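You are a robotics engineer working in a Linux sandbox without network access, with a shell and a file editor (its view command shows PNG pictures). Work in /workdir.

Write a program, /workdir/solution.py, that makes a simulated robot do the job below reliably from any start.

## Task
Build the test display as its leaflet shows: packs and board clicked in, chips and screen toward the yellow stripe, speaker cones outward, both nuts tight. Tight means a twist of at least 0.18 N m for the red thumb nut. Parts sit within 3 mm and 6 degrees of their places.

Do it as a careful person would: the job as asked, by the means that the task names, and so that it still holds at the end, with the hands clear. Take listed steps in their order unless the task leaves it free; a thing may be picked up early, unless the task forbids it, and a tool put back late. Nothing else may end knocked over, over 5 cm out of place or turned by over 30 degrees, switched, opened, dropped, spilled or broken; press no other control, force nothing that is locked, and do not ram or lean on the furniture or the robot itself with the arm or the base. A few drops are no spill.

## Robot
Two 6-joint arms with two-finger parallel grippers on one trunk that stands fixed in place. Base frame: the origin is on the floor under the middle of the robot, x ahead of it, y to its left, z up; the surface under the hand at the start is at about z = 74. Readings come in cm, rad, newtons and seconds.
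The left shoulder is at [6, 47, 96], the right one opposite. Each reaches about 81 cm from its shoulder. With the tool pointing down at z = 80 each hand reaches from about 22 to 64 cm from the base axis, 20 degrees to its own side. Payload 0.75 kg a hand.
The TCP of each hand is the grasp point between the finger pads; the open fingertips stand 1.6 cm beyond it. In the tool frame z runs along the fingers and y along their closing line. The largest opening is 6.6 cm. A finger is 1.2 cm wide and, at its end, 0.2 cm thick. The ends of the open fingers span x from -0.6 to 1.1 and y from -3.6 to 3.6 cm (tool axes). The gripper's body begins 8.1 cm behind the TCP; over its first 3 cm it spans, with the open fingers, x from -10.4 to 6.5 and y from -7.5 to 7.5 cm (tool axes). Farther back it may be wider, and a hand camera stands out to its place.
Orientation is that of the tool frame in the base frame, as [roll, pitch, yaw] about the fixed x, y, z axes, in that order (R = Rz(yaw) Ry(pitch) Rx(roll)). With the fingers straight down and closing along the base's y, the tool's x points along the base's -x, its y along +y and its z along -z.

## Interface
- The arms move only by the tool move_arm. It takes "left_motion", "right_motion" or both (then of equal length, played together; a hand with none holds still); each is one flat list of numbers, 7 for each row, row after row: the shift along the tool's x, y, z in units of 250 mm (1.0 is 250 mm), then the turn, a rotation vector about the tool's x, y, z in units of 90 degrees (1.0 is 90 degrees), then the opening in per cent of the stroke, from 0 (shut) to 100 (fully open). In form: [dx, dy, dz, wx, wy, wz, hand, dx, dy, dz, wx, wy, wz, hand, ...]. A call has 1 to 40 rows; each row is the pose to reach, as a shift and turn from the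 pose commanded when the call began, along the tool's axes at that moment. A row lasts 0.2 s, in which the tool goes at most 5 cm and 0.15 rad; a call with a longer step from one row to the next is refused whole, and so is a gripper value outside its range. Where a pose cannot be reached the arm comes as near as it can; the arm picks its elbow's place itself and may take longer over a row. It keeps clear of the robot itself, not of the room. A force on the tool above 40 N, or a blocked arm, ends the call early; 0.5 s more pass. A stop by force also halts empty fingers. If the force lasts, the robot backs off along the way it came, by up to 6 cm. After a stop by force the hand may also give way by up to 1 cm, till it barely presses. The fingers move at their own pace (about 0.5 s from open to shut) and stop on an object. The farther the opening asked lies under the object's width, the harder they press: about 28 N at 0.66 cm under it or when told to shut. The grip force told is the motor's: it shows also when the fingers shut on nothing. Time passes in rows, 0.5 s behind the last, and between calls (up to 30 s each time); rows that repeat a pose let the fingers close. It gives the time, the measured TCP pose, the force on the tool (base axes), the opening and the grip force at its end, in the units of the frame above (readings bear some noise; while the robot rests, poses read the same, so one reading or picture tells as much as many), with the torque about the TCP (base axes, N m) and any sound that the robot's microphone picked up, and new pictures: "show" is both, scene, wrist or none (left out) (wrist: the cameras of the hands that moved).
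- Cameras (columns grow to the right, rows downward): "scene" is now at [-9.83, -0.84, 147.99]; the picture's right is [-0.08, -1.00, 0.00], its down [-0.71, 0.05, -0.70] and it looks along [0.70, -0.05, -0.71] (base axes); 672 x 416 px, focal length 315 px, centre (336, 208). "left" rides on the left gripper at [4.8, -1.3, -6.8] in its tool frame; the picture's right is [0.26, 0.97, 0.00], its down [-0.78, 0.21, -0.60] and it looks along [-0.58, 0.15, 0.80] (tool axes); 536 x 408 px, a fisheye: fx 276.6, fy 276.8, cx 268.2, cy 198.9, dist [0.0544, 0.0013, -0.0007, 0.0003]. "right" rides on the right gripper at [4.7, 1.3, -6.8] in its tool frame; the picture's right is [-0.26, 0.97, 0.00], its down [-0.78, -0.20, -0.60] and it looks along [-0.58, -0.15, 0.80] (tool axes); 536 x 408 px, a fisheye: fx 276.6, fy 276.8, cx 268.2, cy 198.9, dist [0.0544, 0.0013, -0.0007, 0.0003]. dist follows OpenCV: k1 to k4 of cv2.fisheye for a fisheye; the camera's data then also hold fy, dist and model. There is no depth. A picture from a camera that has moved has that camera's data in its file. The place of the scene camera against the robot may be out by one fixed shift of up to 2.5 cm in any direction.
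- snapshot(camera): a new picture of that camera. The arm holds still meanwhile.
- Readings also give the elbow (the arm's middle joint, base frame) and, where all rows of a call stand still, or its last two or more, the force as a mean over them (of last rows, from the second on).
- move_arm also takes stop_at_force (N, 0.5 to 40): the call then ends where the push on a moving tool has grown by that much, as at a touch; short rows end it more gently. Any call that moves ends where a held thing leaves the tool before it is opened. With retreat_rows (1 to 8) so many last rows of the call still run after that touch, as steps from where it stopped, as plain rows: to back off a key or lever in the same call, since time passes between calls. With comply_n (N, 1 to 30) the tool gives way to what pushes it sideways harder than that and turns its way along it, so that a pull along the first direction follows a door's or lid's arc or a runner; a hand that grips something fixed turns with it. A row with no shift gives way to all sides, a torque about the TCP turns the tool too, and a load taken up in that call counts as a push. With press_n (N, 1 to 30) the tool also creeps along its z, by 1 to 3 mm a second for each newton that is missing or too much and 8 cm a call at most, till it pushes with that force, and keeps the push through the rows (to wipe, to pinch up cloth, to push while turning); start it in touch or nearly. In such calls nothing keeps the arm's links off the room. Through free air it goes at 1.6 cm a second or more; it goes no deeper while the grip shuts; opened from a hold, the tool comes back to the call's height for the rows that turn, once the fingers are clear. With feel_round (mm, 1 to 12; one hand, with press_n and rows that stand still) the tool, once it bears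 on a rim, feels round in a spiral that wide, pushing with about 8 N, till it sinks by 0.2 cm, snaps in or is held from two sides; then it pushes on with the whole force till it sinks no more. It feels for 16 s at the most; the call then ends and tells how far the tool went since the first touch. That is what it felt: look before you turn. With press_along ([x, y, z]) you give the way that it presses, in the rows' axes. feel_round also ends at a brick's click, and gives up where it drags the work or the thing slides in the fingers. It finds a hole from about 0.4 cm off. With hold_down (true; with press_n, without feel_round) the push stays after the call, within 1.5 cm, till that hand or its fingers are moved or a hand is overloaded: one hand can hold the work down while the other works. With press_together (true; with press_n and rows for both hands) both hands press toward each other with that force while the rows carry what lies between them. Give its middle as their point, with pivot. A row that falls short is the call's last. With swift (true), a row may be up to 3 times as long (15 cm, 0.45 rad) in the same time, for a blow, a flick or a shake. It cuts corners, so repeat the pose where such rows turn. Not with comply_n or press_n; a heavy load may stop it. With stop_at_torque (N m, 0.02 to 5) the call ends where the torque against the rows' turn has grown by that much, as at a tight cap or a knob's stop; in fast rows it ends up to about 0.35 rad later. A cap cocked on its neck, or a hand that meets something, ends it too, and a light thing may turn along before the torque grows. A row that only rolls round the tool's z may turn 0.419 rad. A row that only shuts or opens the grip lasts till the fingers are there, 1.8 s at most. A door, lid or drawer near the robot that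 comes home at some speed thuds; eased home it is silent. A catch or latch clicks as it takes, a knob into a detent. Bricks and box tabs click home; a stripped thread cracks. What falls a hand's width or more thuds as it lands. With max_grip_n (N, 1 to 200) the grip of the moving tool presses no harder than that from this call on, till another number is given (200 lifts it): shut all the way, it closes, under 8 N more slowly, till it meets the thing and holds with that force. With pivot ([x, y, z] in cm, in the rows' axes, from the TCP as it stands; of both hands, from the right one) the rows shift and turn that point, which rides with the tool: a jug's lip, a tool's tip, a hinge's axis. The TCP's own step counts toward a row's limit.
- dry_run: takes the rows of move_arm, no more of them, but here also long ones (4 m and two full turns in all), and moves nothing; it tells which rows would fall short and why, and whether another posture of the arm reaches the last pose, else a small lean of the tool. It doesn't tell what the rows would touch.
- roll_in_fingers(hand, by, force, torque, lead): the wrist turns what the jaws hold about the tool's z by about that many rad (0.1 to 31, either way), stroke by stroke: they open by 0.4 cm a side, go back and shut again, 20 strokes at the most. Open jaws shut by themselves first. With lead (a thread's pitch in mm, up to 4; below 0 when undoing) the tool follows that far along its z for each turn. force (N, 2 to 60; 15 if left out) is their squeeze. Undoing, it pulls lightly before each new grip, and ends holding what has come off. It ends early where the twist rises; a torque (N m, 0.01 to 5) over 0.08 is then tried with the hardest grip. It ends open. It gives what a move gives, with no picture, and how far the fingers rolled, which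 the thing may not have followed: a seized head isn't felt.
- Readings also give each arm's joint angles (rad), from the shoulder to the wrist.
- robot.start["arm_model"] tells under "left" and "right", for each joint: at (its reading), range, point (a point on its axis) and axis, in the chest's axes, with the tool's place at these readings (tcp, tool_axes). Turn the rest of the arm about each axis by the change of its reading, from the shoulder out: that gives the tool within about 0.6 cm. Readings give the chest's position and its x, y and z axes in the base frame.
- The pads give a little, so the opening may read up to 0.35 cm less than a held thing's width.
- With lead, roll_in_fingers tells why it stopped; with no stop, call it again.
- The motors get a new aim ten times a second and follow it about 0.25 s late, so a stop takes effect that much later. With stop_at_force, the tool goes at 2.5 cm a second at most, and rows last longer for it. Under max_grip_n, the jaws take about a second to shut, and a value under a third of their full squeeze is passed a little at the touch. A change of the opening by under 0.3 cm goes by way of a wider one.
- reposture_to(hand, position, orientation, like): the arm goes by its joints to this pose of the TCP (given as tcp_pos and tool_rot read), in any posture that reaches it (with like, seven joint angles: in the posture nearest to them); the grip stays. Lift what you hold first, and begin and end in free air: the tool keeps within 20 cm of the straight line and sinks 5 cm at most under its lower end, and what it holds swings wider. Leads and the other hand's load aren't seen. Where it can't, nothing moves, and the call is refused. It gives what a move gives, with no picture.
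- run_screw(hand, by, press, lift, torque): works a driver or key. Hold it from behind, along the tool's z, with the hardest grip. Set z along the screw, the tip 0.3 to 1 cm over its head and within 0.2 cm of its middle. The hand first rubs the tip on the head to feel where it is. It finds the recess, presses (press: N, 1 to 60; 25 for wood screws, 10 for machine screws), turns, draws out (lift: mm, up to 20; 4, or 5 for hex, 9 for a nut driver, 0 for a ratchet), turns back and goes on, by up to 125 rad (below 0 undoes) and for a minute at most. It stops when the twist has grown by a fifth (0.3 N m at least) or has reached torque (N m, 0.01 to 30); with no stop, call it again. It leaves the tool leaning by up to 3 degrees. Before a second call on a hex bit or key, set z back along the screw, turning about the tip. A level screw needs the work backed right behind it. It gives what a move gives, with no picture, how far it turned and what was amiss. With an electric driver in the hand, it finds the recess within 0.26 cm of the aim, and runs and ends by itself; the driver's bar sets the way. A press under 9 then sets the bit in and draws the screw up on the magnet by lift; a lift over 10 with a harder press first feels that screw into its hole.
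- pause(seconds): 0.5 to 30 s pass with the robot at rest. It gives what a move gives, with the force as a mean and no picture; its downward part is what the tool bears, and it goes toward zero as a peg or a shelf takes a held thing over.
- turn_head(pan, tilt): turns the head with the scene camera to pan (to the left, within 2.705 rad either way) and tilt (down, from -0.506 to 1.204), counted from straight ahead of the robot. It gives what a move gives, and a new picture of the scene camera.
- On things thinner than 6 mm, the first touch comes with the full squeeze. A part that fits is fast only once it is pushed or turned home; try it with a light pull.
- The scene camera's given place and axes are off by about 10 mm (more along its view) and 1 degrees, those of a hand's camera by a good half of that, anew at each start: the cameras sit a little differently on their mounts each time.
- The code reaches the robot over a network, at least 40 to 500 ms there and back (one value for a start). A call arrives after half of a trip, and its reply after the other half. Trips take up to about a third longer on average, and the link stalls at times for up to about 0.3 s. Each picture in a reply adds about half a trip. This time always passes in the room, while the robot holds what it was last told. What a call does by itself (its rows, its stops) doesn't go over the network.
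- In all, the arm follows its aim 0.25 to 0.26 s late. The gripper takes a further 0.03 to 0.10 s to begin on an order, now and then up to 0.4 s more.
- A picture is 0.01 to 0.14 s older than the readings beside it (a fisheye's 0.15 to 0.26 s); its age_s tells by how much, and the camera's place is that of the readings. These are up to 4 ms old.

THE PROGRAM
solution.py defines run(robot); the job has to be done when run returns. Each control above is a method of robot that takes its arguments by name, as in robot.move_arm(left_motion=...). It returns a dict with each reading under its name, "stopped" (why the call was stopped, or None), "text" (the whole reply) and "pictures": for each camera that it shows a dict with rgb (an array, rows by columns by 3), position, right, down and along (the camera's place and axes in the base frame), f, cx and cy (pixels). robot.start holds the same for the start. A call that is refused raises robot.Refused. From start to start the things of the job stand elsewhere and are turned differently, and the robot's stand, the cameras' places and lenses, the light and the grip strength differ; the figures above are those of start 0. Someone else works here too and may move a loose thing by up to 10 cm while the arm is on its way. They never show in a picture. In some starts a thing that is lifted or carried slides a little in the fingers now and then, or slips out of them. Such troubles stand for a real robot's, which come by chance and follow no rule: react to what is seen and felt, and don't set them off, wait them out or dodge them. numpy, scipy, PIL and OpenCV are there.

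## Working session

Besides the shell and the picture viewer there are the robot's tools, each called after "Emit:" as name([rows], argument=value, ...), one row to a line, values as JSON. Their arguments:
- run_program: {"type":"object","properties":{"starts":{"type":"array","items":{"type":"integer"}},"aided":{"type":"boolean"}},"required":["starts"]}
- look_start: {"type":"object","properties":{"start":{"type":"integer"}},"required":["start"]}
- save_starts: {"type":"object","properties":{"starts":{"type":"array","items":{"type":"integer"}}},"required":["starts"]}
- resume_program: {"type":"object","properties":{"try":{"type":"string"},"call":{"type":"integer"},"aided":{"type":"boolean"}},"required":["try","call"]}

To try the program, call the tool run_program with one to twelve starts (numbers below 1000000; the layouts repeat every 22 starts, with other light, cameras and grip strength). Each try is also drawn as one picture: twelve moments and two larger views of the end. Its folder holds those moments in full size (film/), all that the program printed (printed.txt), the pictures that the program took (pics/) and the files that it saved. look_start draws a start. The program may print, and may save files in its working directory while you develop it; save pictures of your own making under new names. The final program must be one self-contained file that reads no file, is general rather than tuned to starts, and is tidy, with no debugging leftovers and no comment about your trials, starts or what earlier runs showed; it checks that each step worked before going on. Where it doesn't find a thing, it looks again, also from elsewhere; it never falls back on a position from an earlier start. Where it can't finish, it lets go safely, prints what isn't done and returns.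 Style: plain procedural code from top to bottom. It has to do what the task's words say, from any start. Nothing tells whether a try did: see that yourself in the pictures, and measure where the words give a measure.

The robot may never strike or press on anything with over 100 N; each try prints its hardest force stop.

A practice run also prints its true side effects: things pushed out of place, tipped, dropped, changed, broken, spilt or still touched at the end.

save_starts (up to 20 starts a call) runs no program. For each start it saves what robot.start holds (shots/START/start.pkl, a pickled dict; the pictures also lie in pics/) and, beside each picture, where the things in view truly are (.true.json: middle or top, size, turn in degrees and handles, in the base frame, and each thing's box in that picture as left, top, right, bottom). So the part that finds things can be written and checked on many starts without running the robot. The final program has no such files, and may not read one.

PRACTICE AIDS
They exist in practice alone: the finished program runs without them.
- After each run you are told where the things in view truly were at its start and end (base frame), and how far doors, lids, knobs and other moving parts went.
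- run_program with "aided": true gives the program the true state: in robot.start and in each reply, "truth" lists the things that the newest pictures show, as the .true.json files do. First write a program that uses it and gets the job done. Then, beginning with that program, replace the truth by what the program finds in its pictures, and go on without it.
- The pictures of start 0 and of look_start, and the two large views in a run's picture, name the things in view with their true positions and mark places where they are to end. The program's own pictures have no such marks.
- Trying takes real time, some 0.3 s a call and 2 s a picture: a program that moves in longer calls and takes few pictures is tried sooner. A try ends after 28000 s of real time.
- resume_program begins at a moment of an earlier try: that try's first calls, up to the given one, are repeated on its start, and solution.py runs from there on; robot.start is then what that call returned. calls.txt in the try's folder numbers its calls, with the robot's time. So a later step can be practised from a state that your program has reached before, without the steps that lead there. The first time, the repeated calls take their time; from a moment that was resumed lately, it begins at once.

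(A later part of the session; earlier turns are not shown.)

View /workdir/v/m.png

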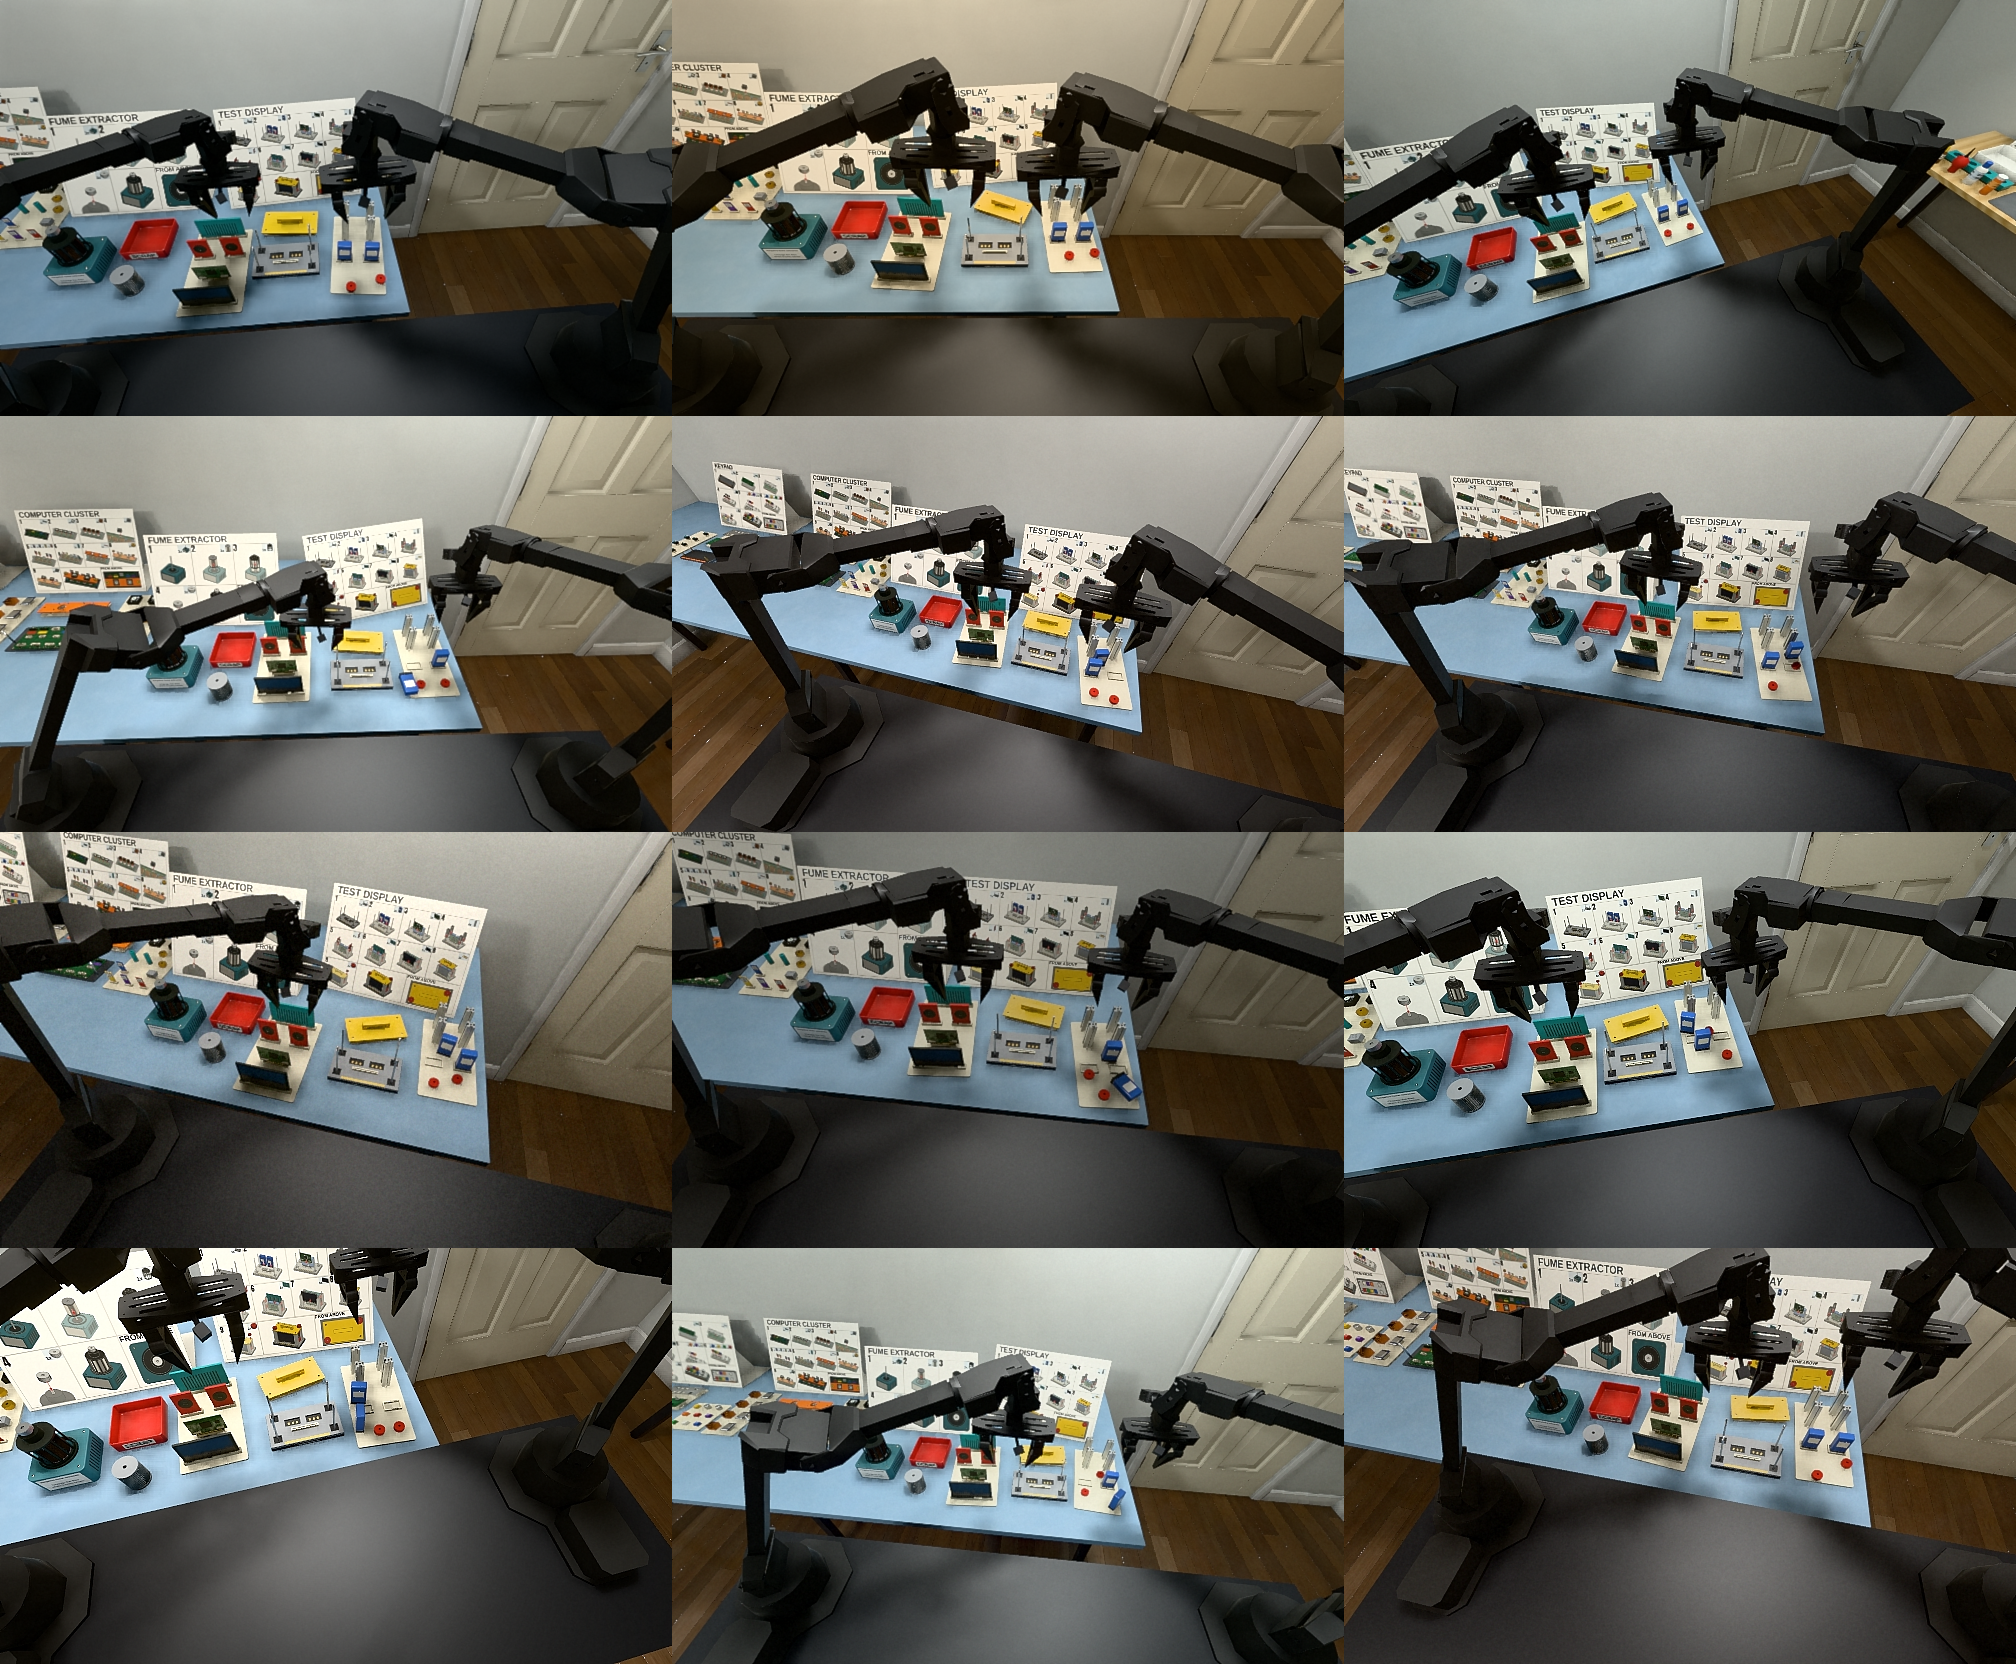

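View /workdir/v/a.png

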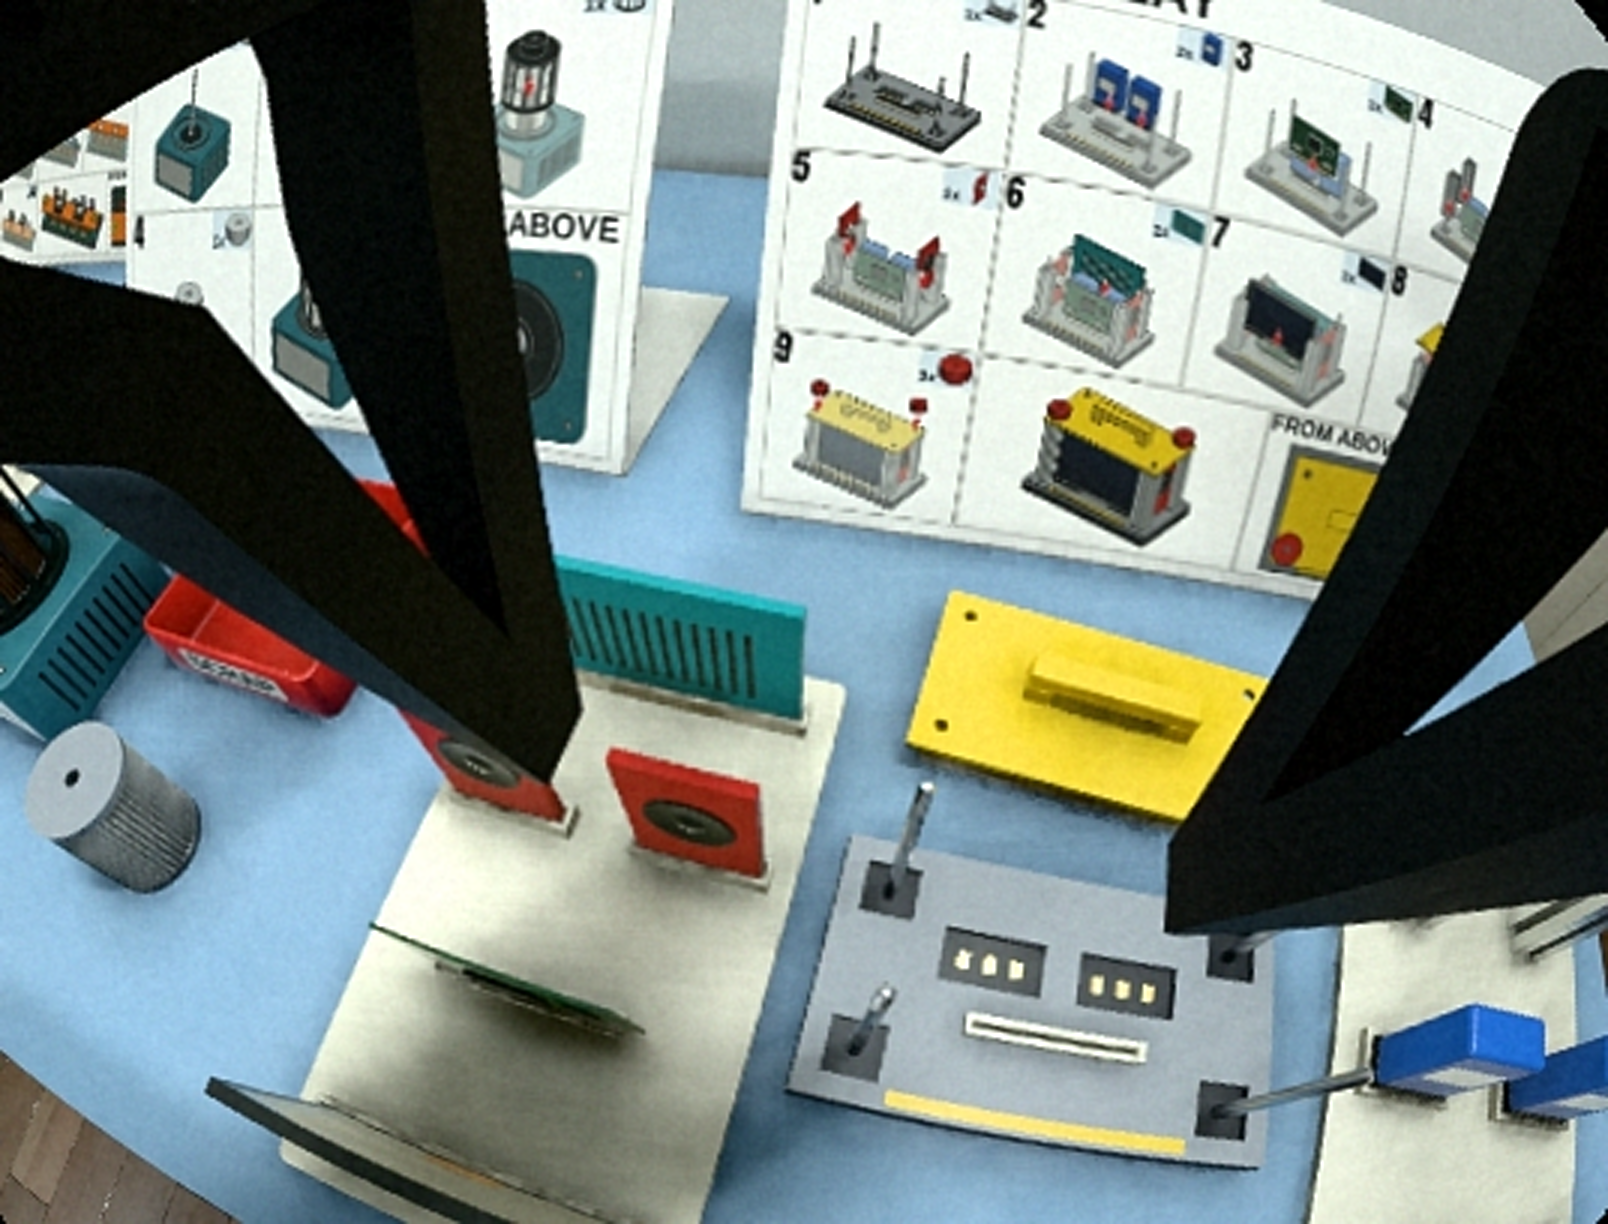

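```bash
cd /workdir; python3 -c "
import json,pickle
for s in range(22):
    T=json.load(open(f'shots/{s}/pics/000_scene.true.json'))['things']
    print(s,'; '.join(f\"{t['name'].split()[-1]} z{t['foot_top_z']} y{t['yaw']:.0f} t{t['tilt']} {t['size'] if t['tilt']>4 else ''}\" for t in T if t['name'] in('battery pack','red thumb nut') or t['tilt']>0 and t['name']!='driver board'))
print({t['name']:t['size'] for t in T})
"
cat > solution.py <<'EOF'
import numpy as np, os, sys, pickle
from scipy.spatial.transform import Rotation as Rot
DOWN=np.array([[-1.,0,0],[0,1,0],[0,0,-1]])
def Rz(a): return Rot.from_euler('z',a,degrees=True).as_matrix()
def Ry(a): return Rot.from_euler('y',a,degrees=True).as_matrix()
def Rx(a): return Rot.from_euler('x',a,degrees=True).as_matrix()
def run(robot):
    print(os.getcwd(), os.listdir('.'), os.path.exists('/workdir/shots'), sys.version, os.cpu_count())
    print(robot.start.get('truth'))
    cmd={h:[np.array(robot.start[h+'_tcp_pos']),Rot.from_euler('xyz',robot.start[h+'_tool_rot']).as_matrix()] for h in('left','right')}
    def go(h,p,R,op=100,show=None):
        p0,R0=cmd[h]; d=R0.T@(np.array(p)-p0); w=Rot.from_matrix(R0.T@R).as_rotvec()
        n=int(max(1,np.ceil(np.linalg.norm(d)/3),np.ceil(np.linalg.norm(w)/.13)))
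        rows=[]
        for i in range(1,n+1): rows+=list(d*i/n/25)+list(w*i/n/(np.pi/2))+[op]
        rows+=rows[-7:]*2
        kw={h+'_motion':[float(x) for x in rows]}
        if show: kw['show']=show
        r=robot.move_arm(**kw); cmd[h]=[np.array(p,float),R]
        print(h,np.round(p,2),'->',r[h+'_tcp_pos'],r[h+'_tool_rot'],r[h+'_ft_force'],r['stopped'])
        return r
    r=go('right',[30,-35,105],DOWN); print(r['text']); print(r.keys())
    for p,R in [([52,12,98],Ry(-35)@DOWN),([56,18,96],Ry(-40)@DOWN),([56,4,96],Ry(-40)@DOWN),([56,18,87],Ry(-40)@DOWN),([56,4,88],Ry(-40)@DOWN),([45,10,98],DOWN),([38,10,92],DOWN),([41,10,92],Ry(30)@DOWN),([30,10,88],DOWN),([48,10,90],DOWN),([48,28,92],DOWN),([42,28,88],DOWN),([34,28,88],DOWN),([24,28,88],DOWN),([30,35,105],DOWN)]:
        r=go('left',p,R,show='wrist')
    for p,R in [([30,-10,100],DOWN),([26,-10,82],DOWN),([34,-10,86],DOWN),([44,-10,88],DOWN),([49,-10,89],Ry(25)@DOWN),([30,-35,105],DOWN)]:
        r=go('right',p,R,show='wrist')
    print(r['text'])
EOF
```

```text
0 pack z[74.6, 81.2] y-96 t0 ; nut z[74.6, 76.1] y-165 t0 ; pack z[74.6, 81.2] y-96 t0 ; nut z[74.6, 76.1] y-157 t0 
1 pack z[74.6, 81.2] y-88 t0 ; nut z[74.6, 76.1] y-13 t0 ; pack z[74.6, 81.2] y-88 t0 ; nut z[74.6, 76.1] y-139 t0 
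2 pack z[74.6, 81.2] y-85 t0 ; nut z[74.6, 76.1] y102 t0 ; pack z[74.6, 81.2] y-85 t0 ; nut z[74.6, 76.1] y95 t0 
3 pack z[74.6, 76.6] y96 t90 [3.8, 2.0, 6.6]; nut z[74.6, 76.1] y91 t0 ; pack z[74.6, 81.2] y-89 t0 ; nut z[74.6, 76.1] y91 t0 
4 pack z[74.6, 81.2] y-83 t0 ; nut z[74.6, 76.1] y97 t0 ; pack z[74.6, 81.2] y107 t0 ; nut z[74.6, 76.1] y-124 t0 
5 pack z[74.6, 81.2] y-83 t0 ; nut z[74.6, 76.1] y97 t0 ; pack z[74.6, 81.2] y104 t0 ; nut z[73.9, 77.4] y-152 t47 [2.6, 2.6, 1.5]
6 pack z[74.6, 81.2] y-101 t0 ; nut z[74.6, 76.1] y91 t0 ; pack z[74.6, 81.2] y-89 t0 ; nut z[74.6, 76.1] y-167 t0 
7 pack z[74.6, 81.2] y-87 t0 ; nut z[74.6, 76.1] y7 t0 ; pack z[74.6, 76.6] y128 t90 [3.8, 2.0, 6.6]; nut z[74.5, 76.2] y161 t3 
8 pack z[74.6, 81.2] y69 t0 ; nut z[74.1, 77.1] y-60 t29 [2.6, 2.6, 1.5]; pack z[74.6, 81.2] y-89 t0 ; nut z[74.6, 76.1] y89 t0 
9 pack z[74.6, 81.2] y72 t0 ; nut z[74.6, 76.1] y102 t0 ; pack z[74.6, 81.2] y166 t0 ; nut z[74.6, 76.1] y85 t0 
10 pack z[74.6, 81.2] y137 t0 ; nut z[74.6, 76.1] y157 t0 ; pack z[74.6, 81.2] y-95 t0 ; nut z[74.6, 76.1] y-5 t0 
11 pack z[74.6, 81.2] y-89 t0 ; nut z[74.6, 76.1] y-15 t0 ; pack z[74.6, 81.2] y-89 t0 ; nut z[74.6, 76.1] y109 t0 
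12 pack z[74.6, 81.2] y-95 t0 ; nut z[74.6, 76.1] y85 t0 ; pack z[74.6, 76.6] y92 t90 [3.8, 2.0, 6.6]; nut z[73.3, 76.9] y50 t49 [2.6, 2.6, 1.5]
13 pack z[74.6, 81.2] y-94 t0 ; nut z[74.6, 76.1] y86 t0 ; pack z[74.6, 76.6] y-123 t90 [3.8, 2.0, 6.6]; nut z[74.6, 76.1] y-55 t0 
14 post z[74.6, 83.3] y-94 t4 ; pack z[74.6, 81.2] y-92 t0 ; nut z[74.6, 76.1] y103 t0 ; pack z[74.5, 80.8] y79 t42 [3.8, 2.0, 6.6]; nut z[74.6, 76.1] y88 t0 
15 pack z[74.6, 76.6] y36 t90 [3.8, 2.0, 6.6]; nut z[74.6, 76.1] y91 t0 ; pack z[74.6, 81.2] y-89 t0 ; nut z[74.6, 76.1] y91 t0 
16 pack z[75.2, 81.8] y146 t0 ; nut z[74.6, 76.1] y-159 t0 ; pack z[74.6, 81.2] y85 t0 ; nut z[74.6, 76.1] y-138 t0 
17 post z[74.6, 83.3] y-94 t4 ; post z[74.6, 83.2] y-90 t4 ; pack z[74.5, 81.0] y-76 t37 [3.8, 2.0, 6.6]; nut z[74.6, 76.1] y86 t0 ; pack z[74.5, 80.6] y90 t48 [3.8, 2.0, 6.6]; nut z[74.6, 76.1] y-173 t0 
18 pack z[74.6, 78.2] y-46 t75 [3.8, 2.0, 6.6]; nut z[74.6, 76.1] y85 t0 ; pack z[74.6, 81.2] y-99 t0 ; nut z[74.5, 76.2] y85 t3 
19 pack z[74.6, 81.2] y-97 t0 ; nut z[74.6, 76.1] y178 t0 ; pack z[74.6, 81.2] y83 t0 ; nut z[74.6, 76.1] y56 t0 
20 pack z[74.6, 81.2] y114 t0 ; nut z[74.6, 76.1] y-7 t0 ; pack z[74.6, 81.2] y-85 t0 ; nut z[74.6, 76.1] y93 t0 
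21 pack z[74.6, 81.2] y-87 t0 ; nut z[74.6, 76.1] y-75 t0 ; pack z[74.6, 81.2] y-85 t0 ; nut z[74.6, 76.1] y95 t0 
{'screen panel': [12.5, 0.5, 7.9], 'back wall': [12.5, 0.5, 7.9], 'display lid': [16.0, 8.4, 2.4], 'slotted post': [2.0, 2.0, 8.5], 'speaker plate': [4.9, 1.2, 7.9], 'driver board': [8.4, 0.4, 6.4], 'battery pack': [3.8, 2.0, 6.6], 'red thumb nut': [2.6, 2.6, 1.5], 'post board': [14.0, 26.0, 2.4], 'panel rack': [15.6, 26.0, 1.6]}
```

Emit:
run_program(starts=[0], aided=true)

```text
start 0: the program ran to its end; ended at 50 s after 22 calls; force stops 0; side effects: none; picture: runs/003_start0/film.png
truly, at the start (base frame, cm): screen panel middle [29.2, 28.7, 78.6], turned -90.0 degrees; back wall middle [50.2, 28.7, 78.6], turned -90.0 degrees; display lid middle [53.4, 9.6, 76.7], turned -94.0 degrees; slotted post middle [47.4, -6.1, 78.8], turned -96.0 degrees; slotted post middle [46.6, -13.1, 78.8], turned -96.0 degrees; slotted post middle [52.8, -6.8, 78.8], turned -96.0 degrees; slotted post middle [52.0, -13.7, 78.8], turned -96.0 degrees; speaker plate middle [43.5, 32.8, 78.6], turned -90.0 degrees; speaker plate middle [43.5, 24.6, 78.6], turned -90.0 degrees; driver board middle [35.9, 28.7, 77.9], turned -90.0 degrees; battery pack middle [39.9, -5.2, 77.9], turned -96.0 degrees; red thumb nut middle [30.6, -6.0, 75.3], turned -165.0 degrees; battery pack middle [39.1, -12.4, 77.9], turned -96.0 degrees; red thumb nut middle [32.1, -13.7, 75.3], turned -157.0 degrees; display base middle [40.5, 10.5, 79.8], turned -90.0 degrees; panel rack middle [39.7, 28.7, 74.8], turned -90.0 degrees
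truly, at the end (base frame, cm): screen panel middle [29.2, 28.7, 78.6], turned -90.0 degrees; back wall middle [50.2, 28.7, 78.6], turned -90.0 degrees; display lid middle [53.4, 9.6, 76.7], turned -94.0 degrees; slotted post middle [47.4, -6.1, 78.8], turned -96.0 degrees; slotted post middle [46.6, -13.1, 78.8], turned -96.0 degrees; slotted post middle [52.8, -6.8, 78.8], turned -96.0 degrees; slotted post middle [52.0, -13.7, 78.8], turned -96.0 degrees; speaker plate middle [43.5, 32.8, 78.6], turned -90.0 degrees; speaker plate middle [43.5, 24.6, 78.6], turned -90.0 degrees; driver board middle [35.9, 28.7, 77.9], turned -90.0 degrees; battery pack middle [39.9, -5.2, 77.9], turned -96.0 degrees; red thumb nut middle [30.6, -6.0, 75.3], turned -165.0 degrees; battery pack middle [39.1, -12.4, 77.9], turned -96.0 degrees; red thumb nut middle [32.1, -13.7, 75.3], turned -157.0 degrees; clean filter middle [36.0, 49.7, 77.1], turned 90.0 degrees; panel rack middle [39.7, 28.7, 74.8], turned -90.0 degrees
] [3.138, 0.694, 3.138] [-12.3, 15.2, -2.9] None
left [56 18 87] -> [56.11, 18.02, 85.83] [3.124, 0.677, 3.135] [9.8, -8.2, -3.8] None
left [56  4 88] -> [55.89, 4.04, 88.25] [3.14, 0.695, 3.14] [-10.7, 13.7, 0.6] None
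left [45 10 98] -> [45.07, 9.88, 96.4] [3.124, -0.019, -3.141] [1.5, -0.1, -4.7] None
left [38 10 92] -> [38.24, 10.05, 91.06] [3.126, -0.014, 3.14] [10.4, -12.6, -1.1] None
left [41 10 92] -> [41.25, 9.92, 92.2] [-3.14, -0.513, -3.142] [-11.8, 9.5, -0.5] None
left [30 10 88] -> [29.89, 9.87, 87.34] [3.124, -0.012, 3.138] [6.2, -9.4, -2.7] None
left [48 10 90] -> [47.91, 10.16, 90.25] [-3.138, 0.003, -3.136] [-12.4, 11.2, -2.0] None
left [48 28 92] -> [48.01, 27.99, 91.02] [3.141, -0.017, -3.138] [11.5, -5.5, -0.7] None
left [42 28 88] -> [41.99, 28.16, 87.44] [3.141, -0.012, 3.14] [10.3, -4.3, -2.6] None
left [34 28 88] -> [34.15, 28.12, 87.78] [-3.14, -0.007, 3.142] [6.8, -4.8, -1.7] None
left [24 28 88] -> [24.1, 27.83, 87.98] [-3.14, 0.0, -3.14] [6.6, -5.2, -2.1] None
left [ 30  35 105] -> [29.85, 34.86, 104.46] [-3.138, -0.007, -3.14] [0.9, -0.7, -5.2] None
right [ 30 -10 100] -> [29.98, -10.18, 100.11] [3.136, 0.001, -3.141] [-5.2, -8.2, -2.7] None
right [ 26 -10  82] -> [26.12, -9.81, 82.57] [3.13, 0.007, 3.138] [0.0, -0.7, 3.9] None
right [ 34 -10  86] -> [34.01, -10.05, 86.07] [3.138, 0.004, 3.138] [-6.2, -7.9, -0.4] None
right [ 44 -10  88] -> [44.0, -10.01, 87.91] [3.138, 0.002, 3.138] [-9.3, -9.6, -0.3] None
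right [ 49 -10  89] -> [47.06, -9.91, 88.45] [3.14, -0.264, 3.14] [-10.6, -7.4, -0.3] None
right [ 30 -35 105] -> [25.65, -34.75, 101.05] [3.124, 0.178, 3.142] [6.1, 4.9, 1.1] None
clock: 49.4
left_tcp_pos: [29.9, 34.84, 104.7]
left_tool_rot: [-3.136, -0.002, -3.14]
left_ft_force: [1.8, -1.6, -1.6]
left_mean force: [1.46, -1.0, -1.8]
left_torque: [0.02, -0.14, -0.01]
left_gripper_width: 6.59
left_grip_force: 0.0
left_joint angles: [0.466, -0.3, 0.0, 1.929, 0.007, 1.511, 0.468]
left_elbow: [3.2, 48.4, 126.39]
right_tcp_pos: [25.65, -34.75, 101.05]
right_tool_rot: [3.124, 0.178, 3.142]
right_ft_force: [6.1, 4.9, 1.1]
right_mean force: [4.35, 3.64, 1.23]
right_torque: [0.2, -0.1, 0.0]
right_gripper_width: 6.59
right_grip_force: 0.2
right_joint angles: [0.637, -0.517, 0.0, 2.232, -0.094, 1.274, 0.654]
right_elbow: [-1.78, -52.71, 125.0]
right joints allow a turn about the tool's z of: [2.269, -3.665]
chest position: [0.01, 0.0, 96.01]
chest axes: [[1.0, 0.0, 0.0], [0.0, 1.0, 0.0], [0.0, 0.0, 1.0]]
head pan, tilt: [-0.077, 0.792]
```

```bash
cd /workdir; ls runs/003_start0 runs/003_start0/pics | head -70 | tr '\n' ' '; cut -c1-900 runs/003_start0/printed.txt | head -36; cat runs/003_start0/calls.txt | tail -4 | cut -c1-300
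cat > mont.py <<'EOF'
import sys,cv2,numpy as np
# usage: mont.py out scale cols files...
out,sc,cols=sys.argv[1],float(sys.argv[2]),int(sys.argv[3]); fs=sys.argv[4:]
ims=[]
for f in fs:
    im=cv2.imread(f)
    if 'left' in f or 'right' in f: im=cv2.rotate(im,cv2.ROTATE_180)
    im=cv2.resize(im,None,fx=sc,fy=sc,interpolation=cv2.INTER_CUBIC if sc>1 else cv2.INTER_AREA)
    cv2.putText(im,f.split('/')[-1][:-4],(5,15),0,0.5,(0,255,255),1); ims.append(im)
h=max(i.shape[0] for i in ims); w=max(i.shape[1] for i in ims)
ims=[cv2.copyMakeBorder(i,0,h-i.shape[0],0,w-i.shape[1],0) for i in ims]
while len(ims)%cols: ims.append(ims[0]*0)
cv2.imwrite(out,np.vstack([np.hstack(ims[i:i+cols]) for i in range(0,len(ims),cols)]))
EOF
python3 mont.py v/m.png 0.75 5 runs/003_start0/pics/*{left,right}.png
```

```text
runs/003_start0: calls.txt film film.png pics printed.txt solution.py  runs/003_start0/pics: 000_left.json 000_left.png 000_right.json 000_right.png 000_scene.json 000_scene.png 002_left.json 002_left.png 004_left.json 004_left.png 005_left.json 005_left.png 006_left.json 006_left.png 008_left.json 008_left.png 009_left.json 009_left.png 010_left.json 010_left.png 012_left.json 012_left.png 013_left.json 013_left.png 014_left.json 014_left.png 016_left.json 016_left.png 017_left.json 017_left.png 018_left.json 018_left.png 020_left.json 020_left.png 021_left.json 021_left.png 022_right.json 022_right.png 024_right.json 024_right.png 025_right.json 025_right.png 026_right.json 026_right.png 028_right.json 028_right.png 029_right.json 029_right.png /workdir/runs/003_start0 ['.link', 'solution.py', 'printed.txt', 'pics'] True 3.13.15 (main, Aug  5 2026, 12:25:43) [GCC 15.3.0] 2
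[{'name': 'screen panel', 'centre': [29.2, 28.7, 78.6], 'size': [12.5, 0.5, 7.9], 'yaw': -90.0, 'tilt': 0, 'foot_top_z': [74.6, 82.5]}, {'name': 'back wall', 'centre': [50.2, 28.7, 78.6], 'size': [12.5, 0.5, 7.9], 'yaw': -90.0, 'tilt': 0, 'foot_top_z': [74.6, 82.5]}, {'name': 'display lid', 'centre': [53.4, 9.6, 76.7], 'size': [16.0, 8.4, 2.4], 'yaw': -94.0, 'tilt': 0, 'foot_top_z': [75.5, 77.9]}, {'name': 'slotted post', 'centre': [47.4, -6.1, 78.8], 'size': [2.0, 2.0, 8.5], 'yaw': -96.0, 'tilt': 0, 'foot_top_z': [74.6, 83.1]}, {'name': 'slotted post', 'centre': [46.6, -13.1, 78.8], 'size': [2.0, 2.0, 8.5], 'yaw': -96.0, 'tilt': 0, 'foot_top_z': [74.6, 83.1]}, {'name': 'slotted post', 'centre': [52.8, -6.8, 78.8], 'size': [2.0, 2.0, 8.5], 'yaw': -96.0, 'tilt': 0, 'foot_top_z': [74.6, 83.1]}, {'name': 'slotted post', 'centre': [52.0, -13.7, 78.8], 'size': [2.0, 2.0, 8.5], 'yaw': -96.0, '
right [ 30 -35 105] -> [30.09, -34.87, 104.9] [3.136, -0.005, 3.14] [7.5, 4.0, 2.7] None
clock: 3.0
left_tcp_pos: [37.05, 19.21, 99.05]
left_tool_rot: [3.129, -0.009, 3.138]
left_ft_force: [1.8, -0.8, 0.6]
left_mean force: [1.09, -0.73, 0.4]
left_torque: [-0.03, 0.09, 0.0]
left_gripper_width: 6.59
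left_grip_force: 0.1
left_joint angles: [0.731, 0.22, 0.0, 1.517, -0.002, 1.419, 0.728]
left_elbow: [15.2, 38.7, 123.99]
right_tcp_pos: [30.09, -34.87, 104.9]
right_tool_rot: [3.136, -0.005, 3.14]
right_ft_force: [7.5, 4.0, 2.7]
right_mean force: [6.52, 3.61, 3.16]
right_torque: [-0.21, 0.16, 0.01]
right_gripper_width: 6.59
right_grip_force: 0.0
right_joint angles: [0.463, -0.291, 0.0, 1.915, 0.007, 1.522, 0.463]
right_elbow: [3.41, -48.3, 126.41]
right joints allow a turn about the tool's z of: [2.443, -3.491]
chest position: [0.01, 0.0, 96.01]
chest axes: [[1.0, 0.0, 0.0], [0.0, 1.0, 0.0], [0.0, 0.0, 1.0]]
head pan, tilt: [-0.077, 0.792]
dict_keys(['stopped', 'text', 'clock', 'left_tcp_pos', 'left_tool_rot', 'left_ft_force', 'left_mean force', 'left_torque', 'left_gripper_width', 'left_grip_force', 'left_joint angles', 'left_elbow', 'right_tcp_pos', 'right_tool_rot', 'right_ft_force', 'right_mean force', 'right_torque', 'right_gripper_width', 'right_grip_force', 'right_joint angles', 'right_elbow', "right joints allow a turn about the tool's z of", 'chest position', 'chest axes', 'head pan, tilt', 'truth', 'pictures'])
left [52 12 98] -> [51.94, 12.41, 97.94] [3.142, 0.605, -3.138] [-5.4, 5.9, 1.6] None
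left [56 18 96] -> [56.03, 18.12, 94.91] [3.135, 0.673, -3.141] [10.9, -8.5, -1.6] None
left [56  4 96] -> [55.96, 3.92, 96.08] [3.138, 0.694, 3.138] [-12.3, 15.2, -2.9] None
left [56 18 87] -> [56.11, 18.02, 85.83] [3.124, 0.677, 3.135] [9.8, -8.2, -3.8] None
left [56  4 88] -> [55.89, 4.04, 88.25] [3.14, 0.695, 3.14] [-10.7, 13.7, 0.6] None
left [45 10 98] -> [45.07, 9.88, 96.4] [3.124, -0.019, -3.141] [1.5, -0.1, -4.7] None
left [38 10 92] -> [38.24, 10.05, 91.06] [3.126, -0.014, 3.14] [10.4, -12.6, -1.1] None
left [41 10 92] -> [41.25, 9.92, 92.2] [-3.14, -0.513, -3.142] [-11.8, 9.5, -0.5] None
left [30 10 88] -> [29.89, 9.87, 87.34] [3.124, -0.012, 3.138] [6.2, -9.4, -2.7] None
19 42.4 s move_arm
20 44.3 s move_arm
21 45.7 s move_arm
22 49.4 s move_arm
```

View /workdir/v/m.png

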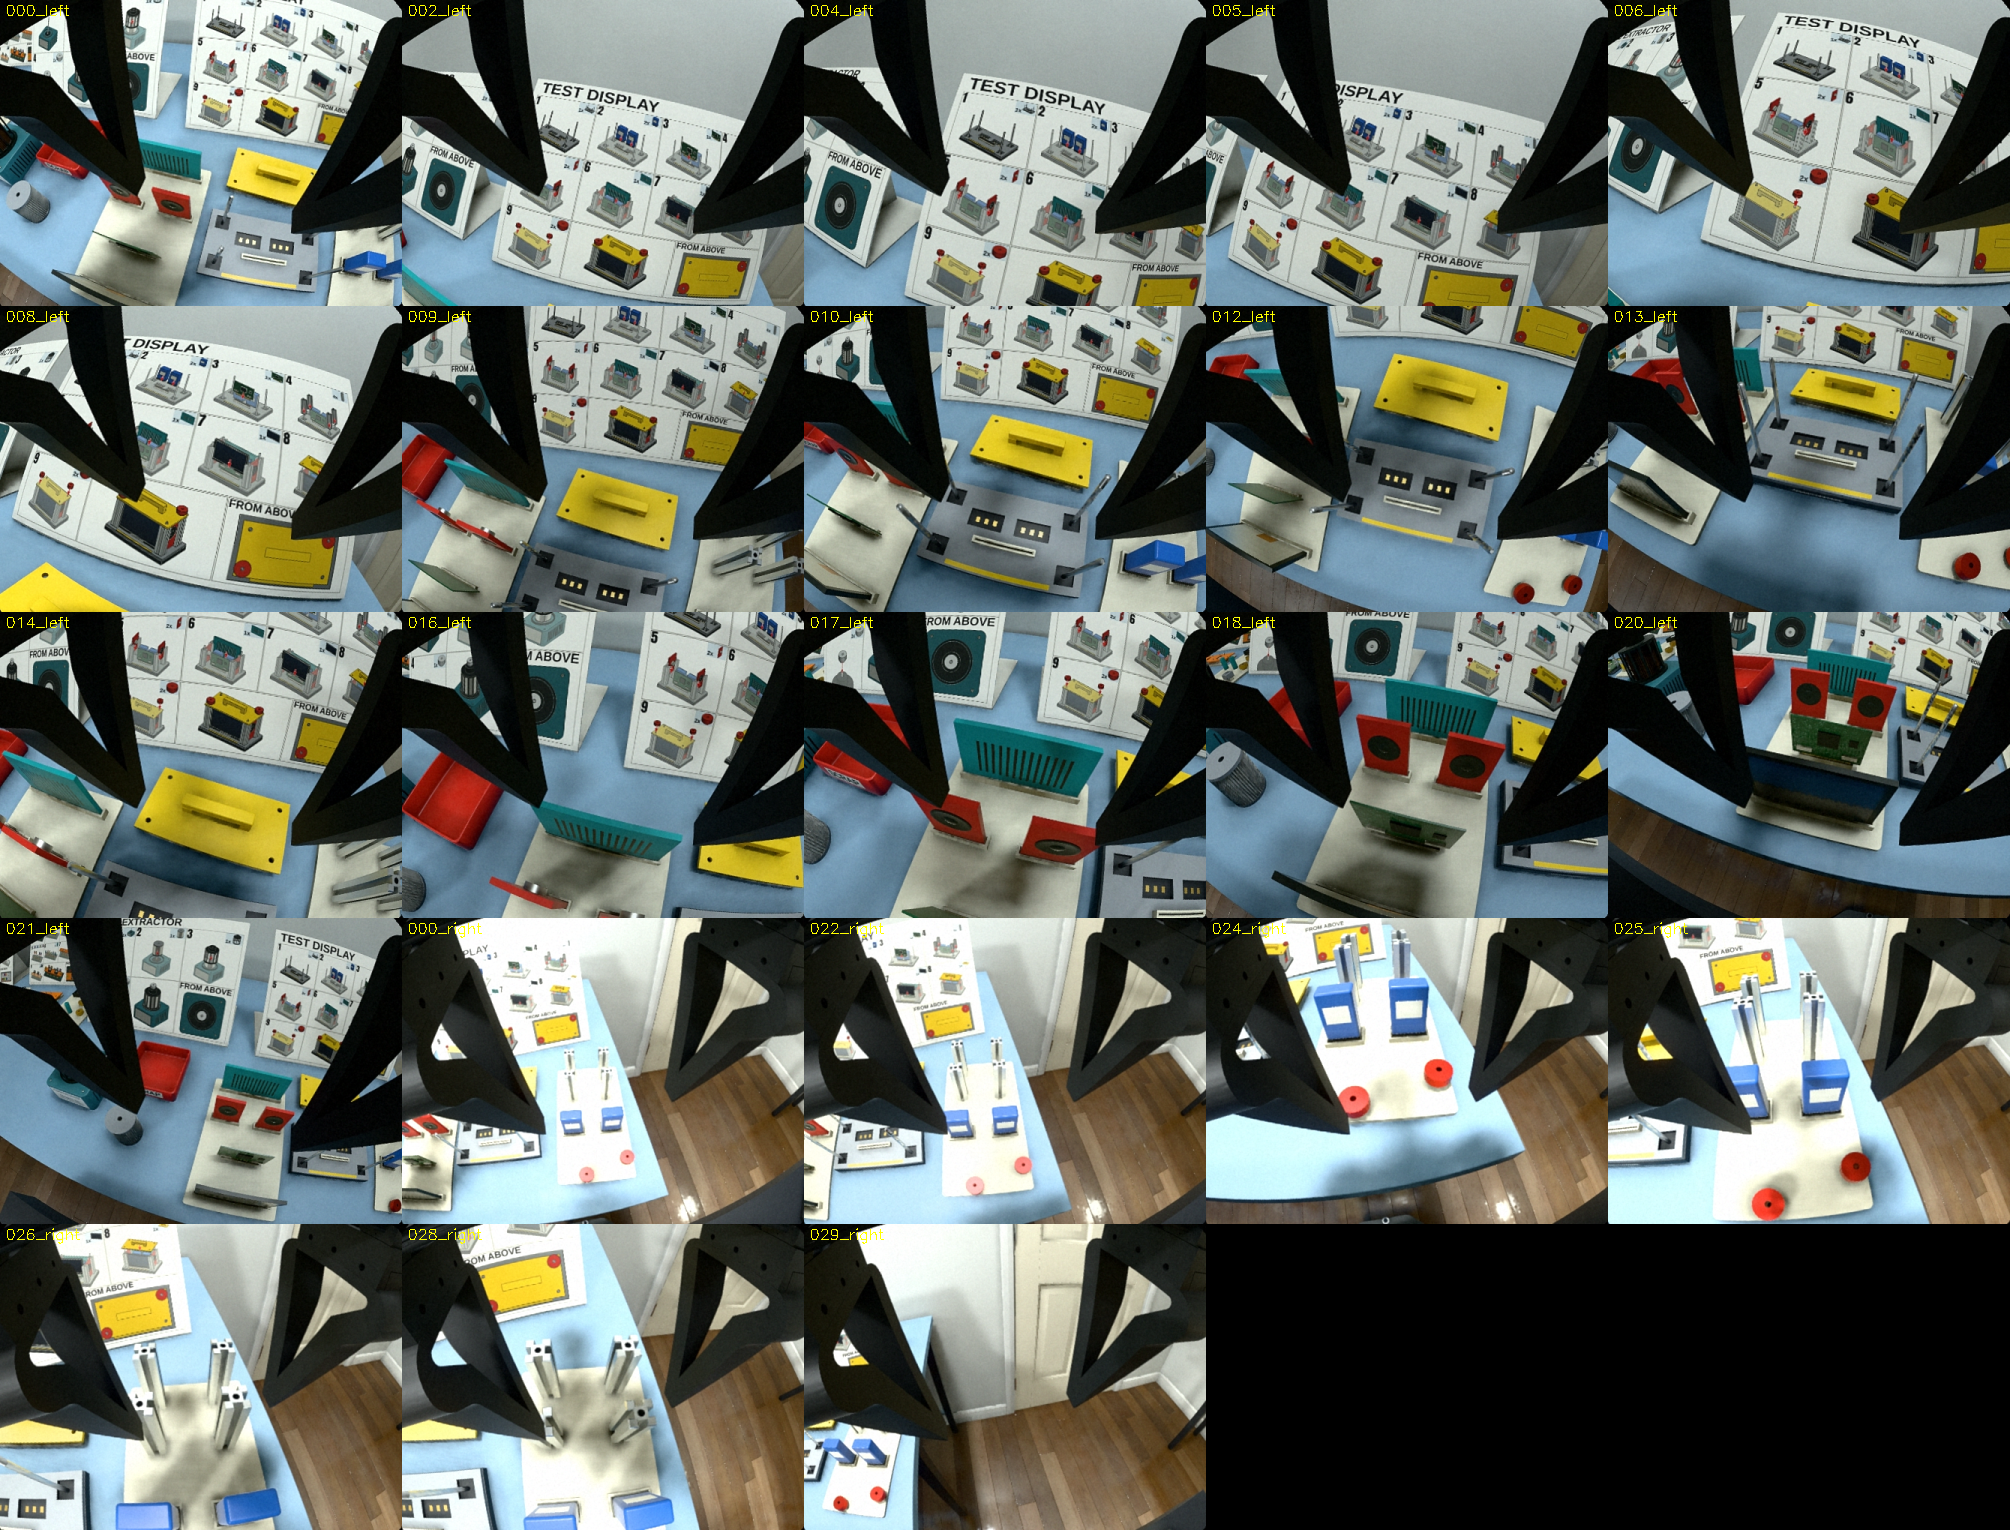

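```bash
cd /workdir; grep -n -i -B1 -A1 "short\|reach" runs/003_start0/printed.txt | head; P=runs/003_start0/pics; python3 mont.py v/m.png 1.8 2 $P/006_left.png $P/008_left.png $P/010_left.png $P/028_right.png; ls -la runs/003_start0/film | head -5
```

```text
total 2948
drwxr-xr-x 2 agent agent   4096 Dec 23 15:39 .
drwxr-xr-x 4 agent agent   4096 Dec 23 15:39 ..
-rw-r--r-- 1 agent agent 281635 Jan  1  1970 00_0s.png
-rw-r--r-- 1 agent agent 240207 Jan  1  1970 01_5s.png
```

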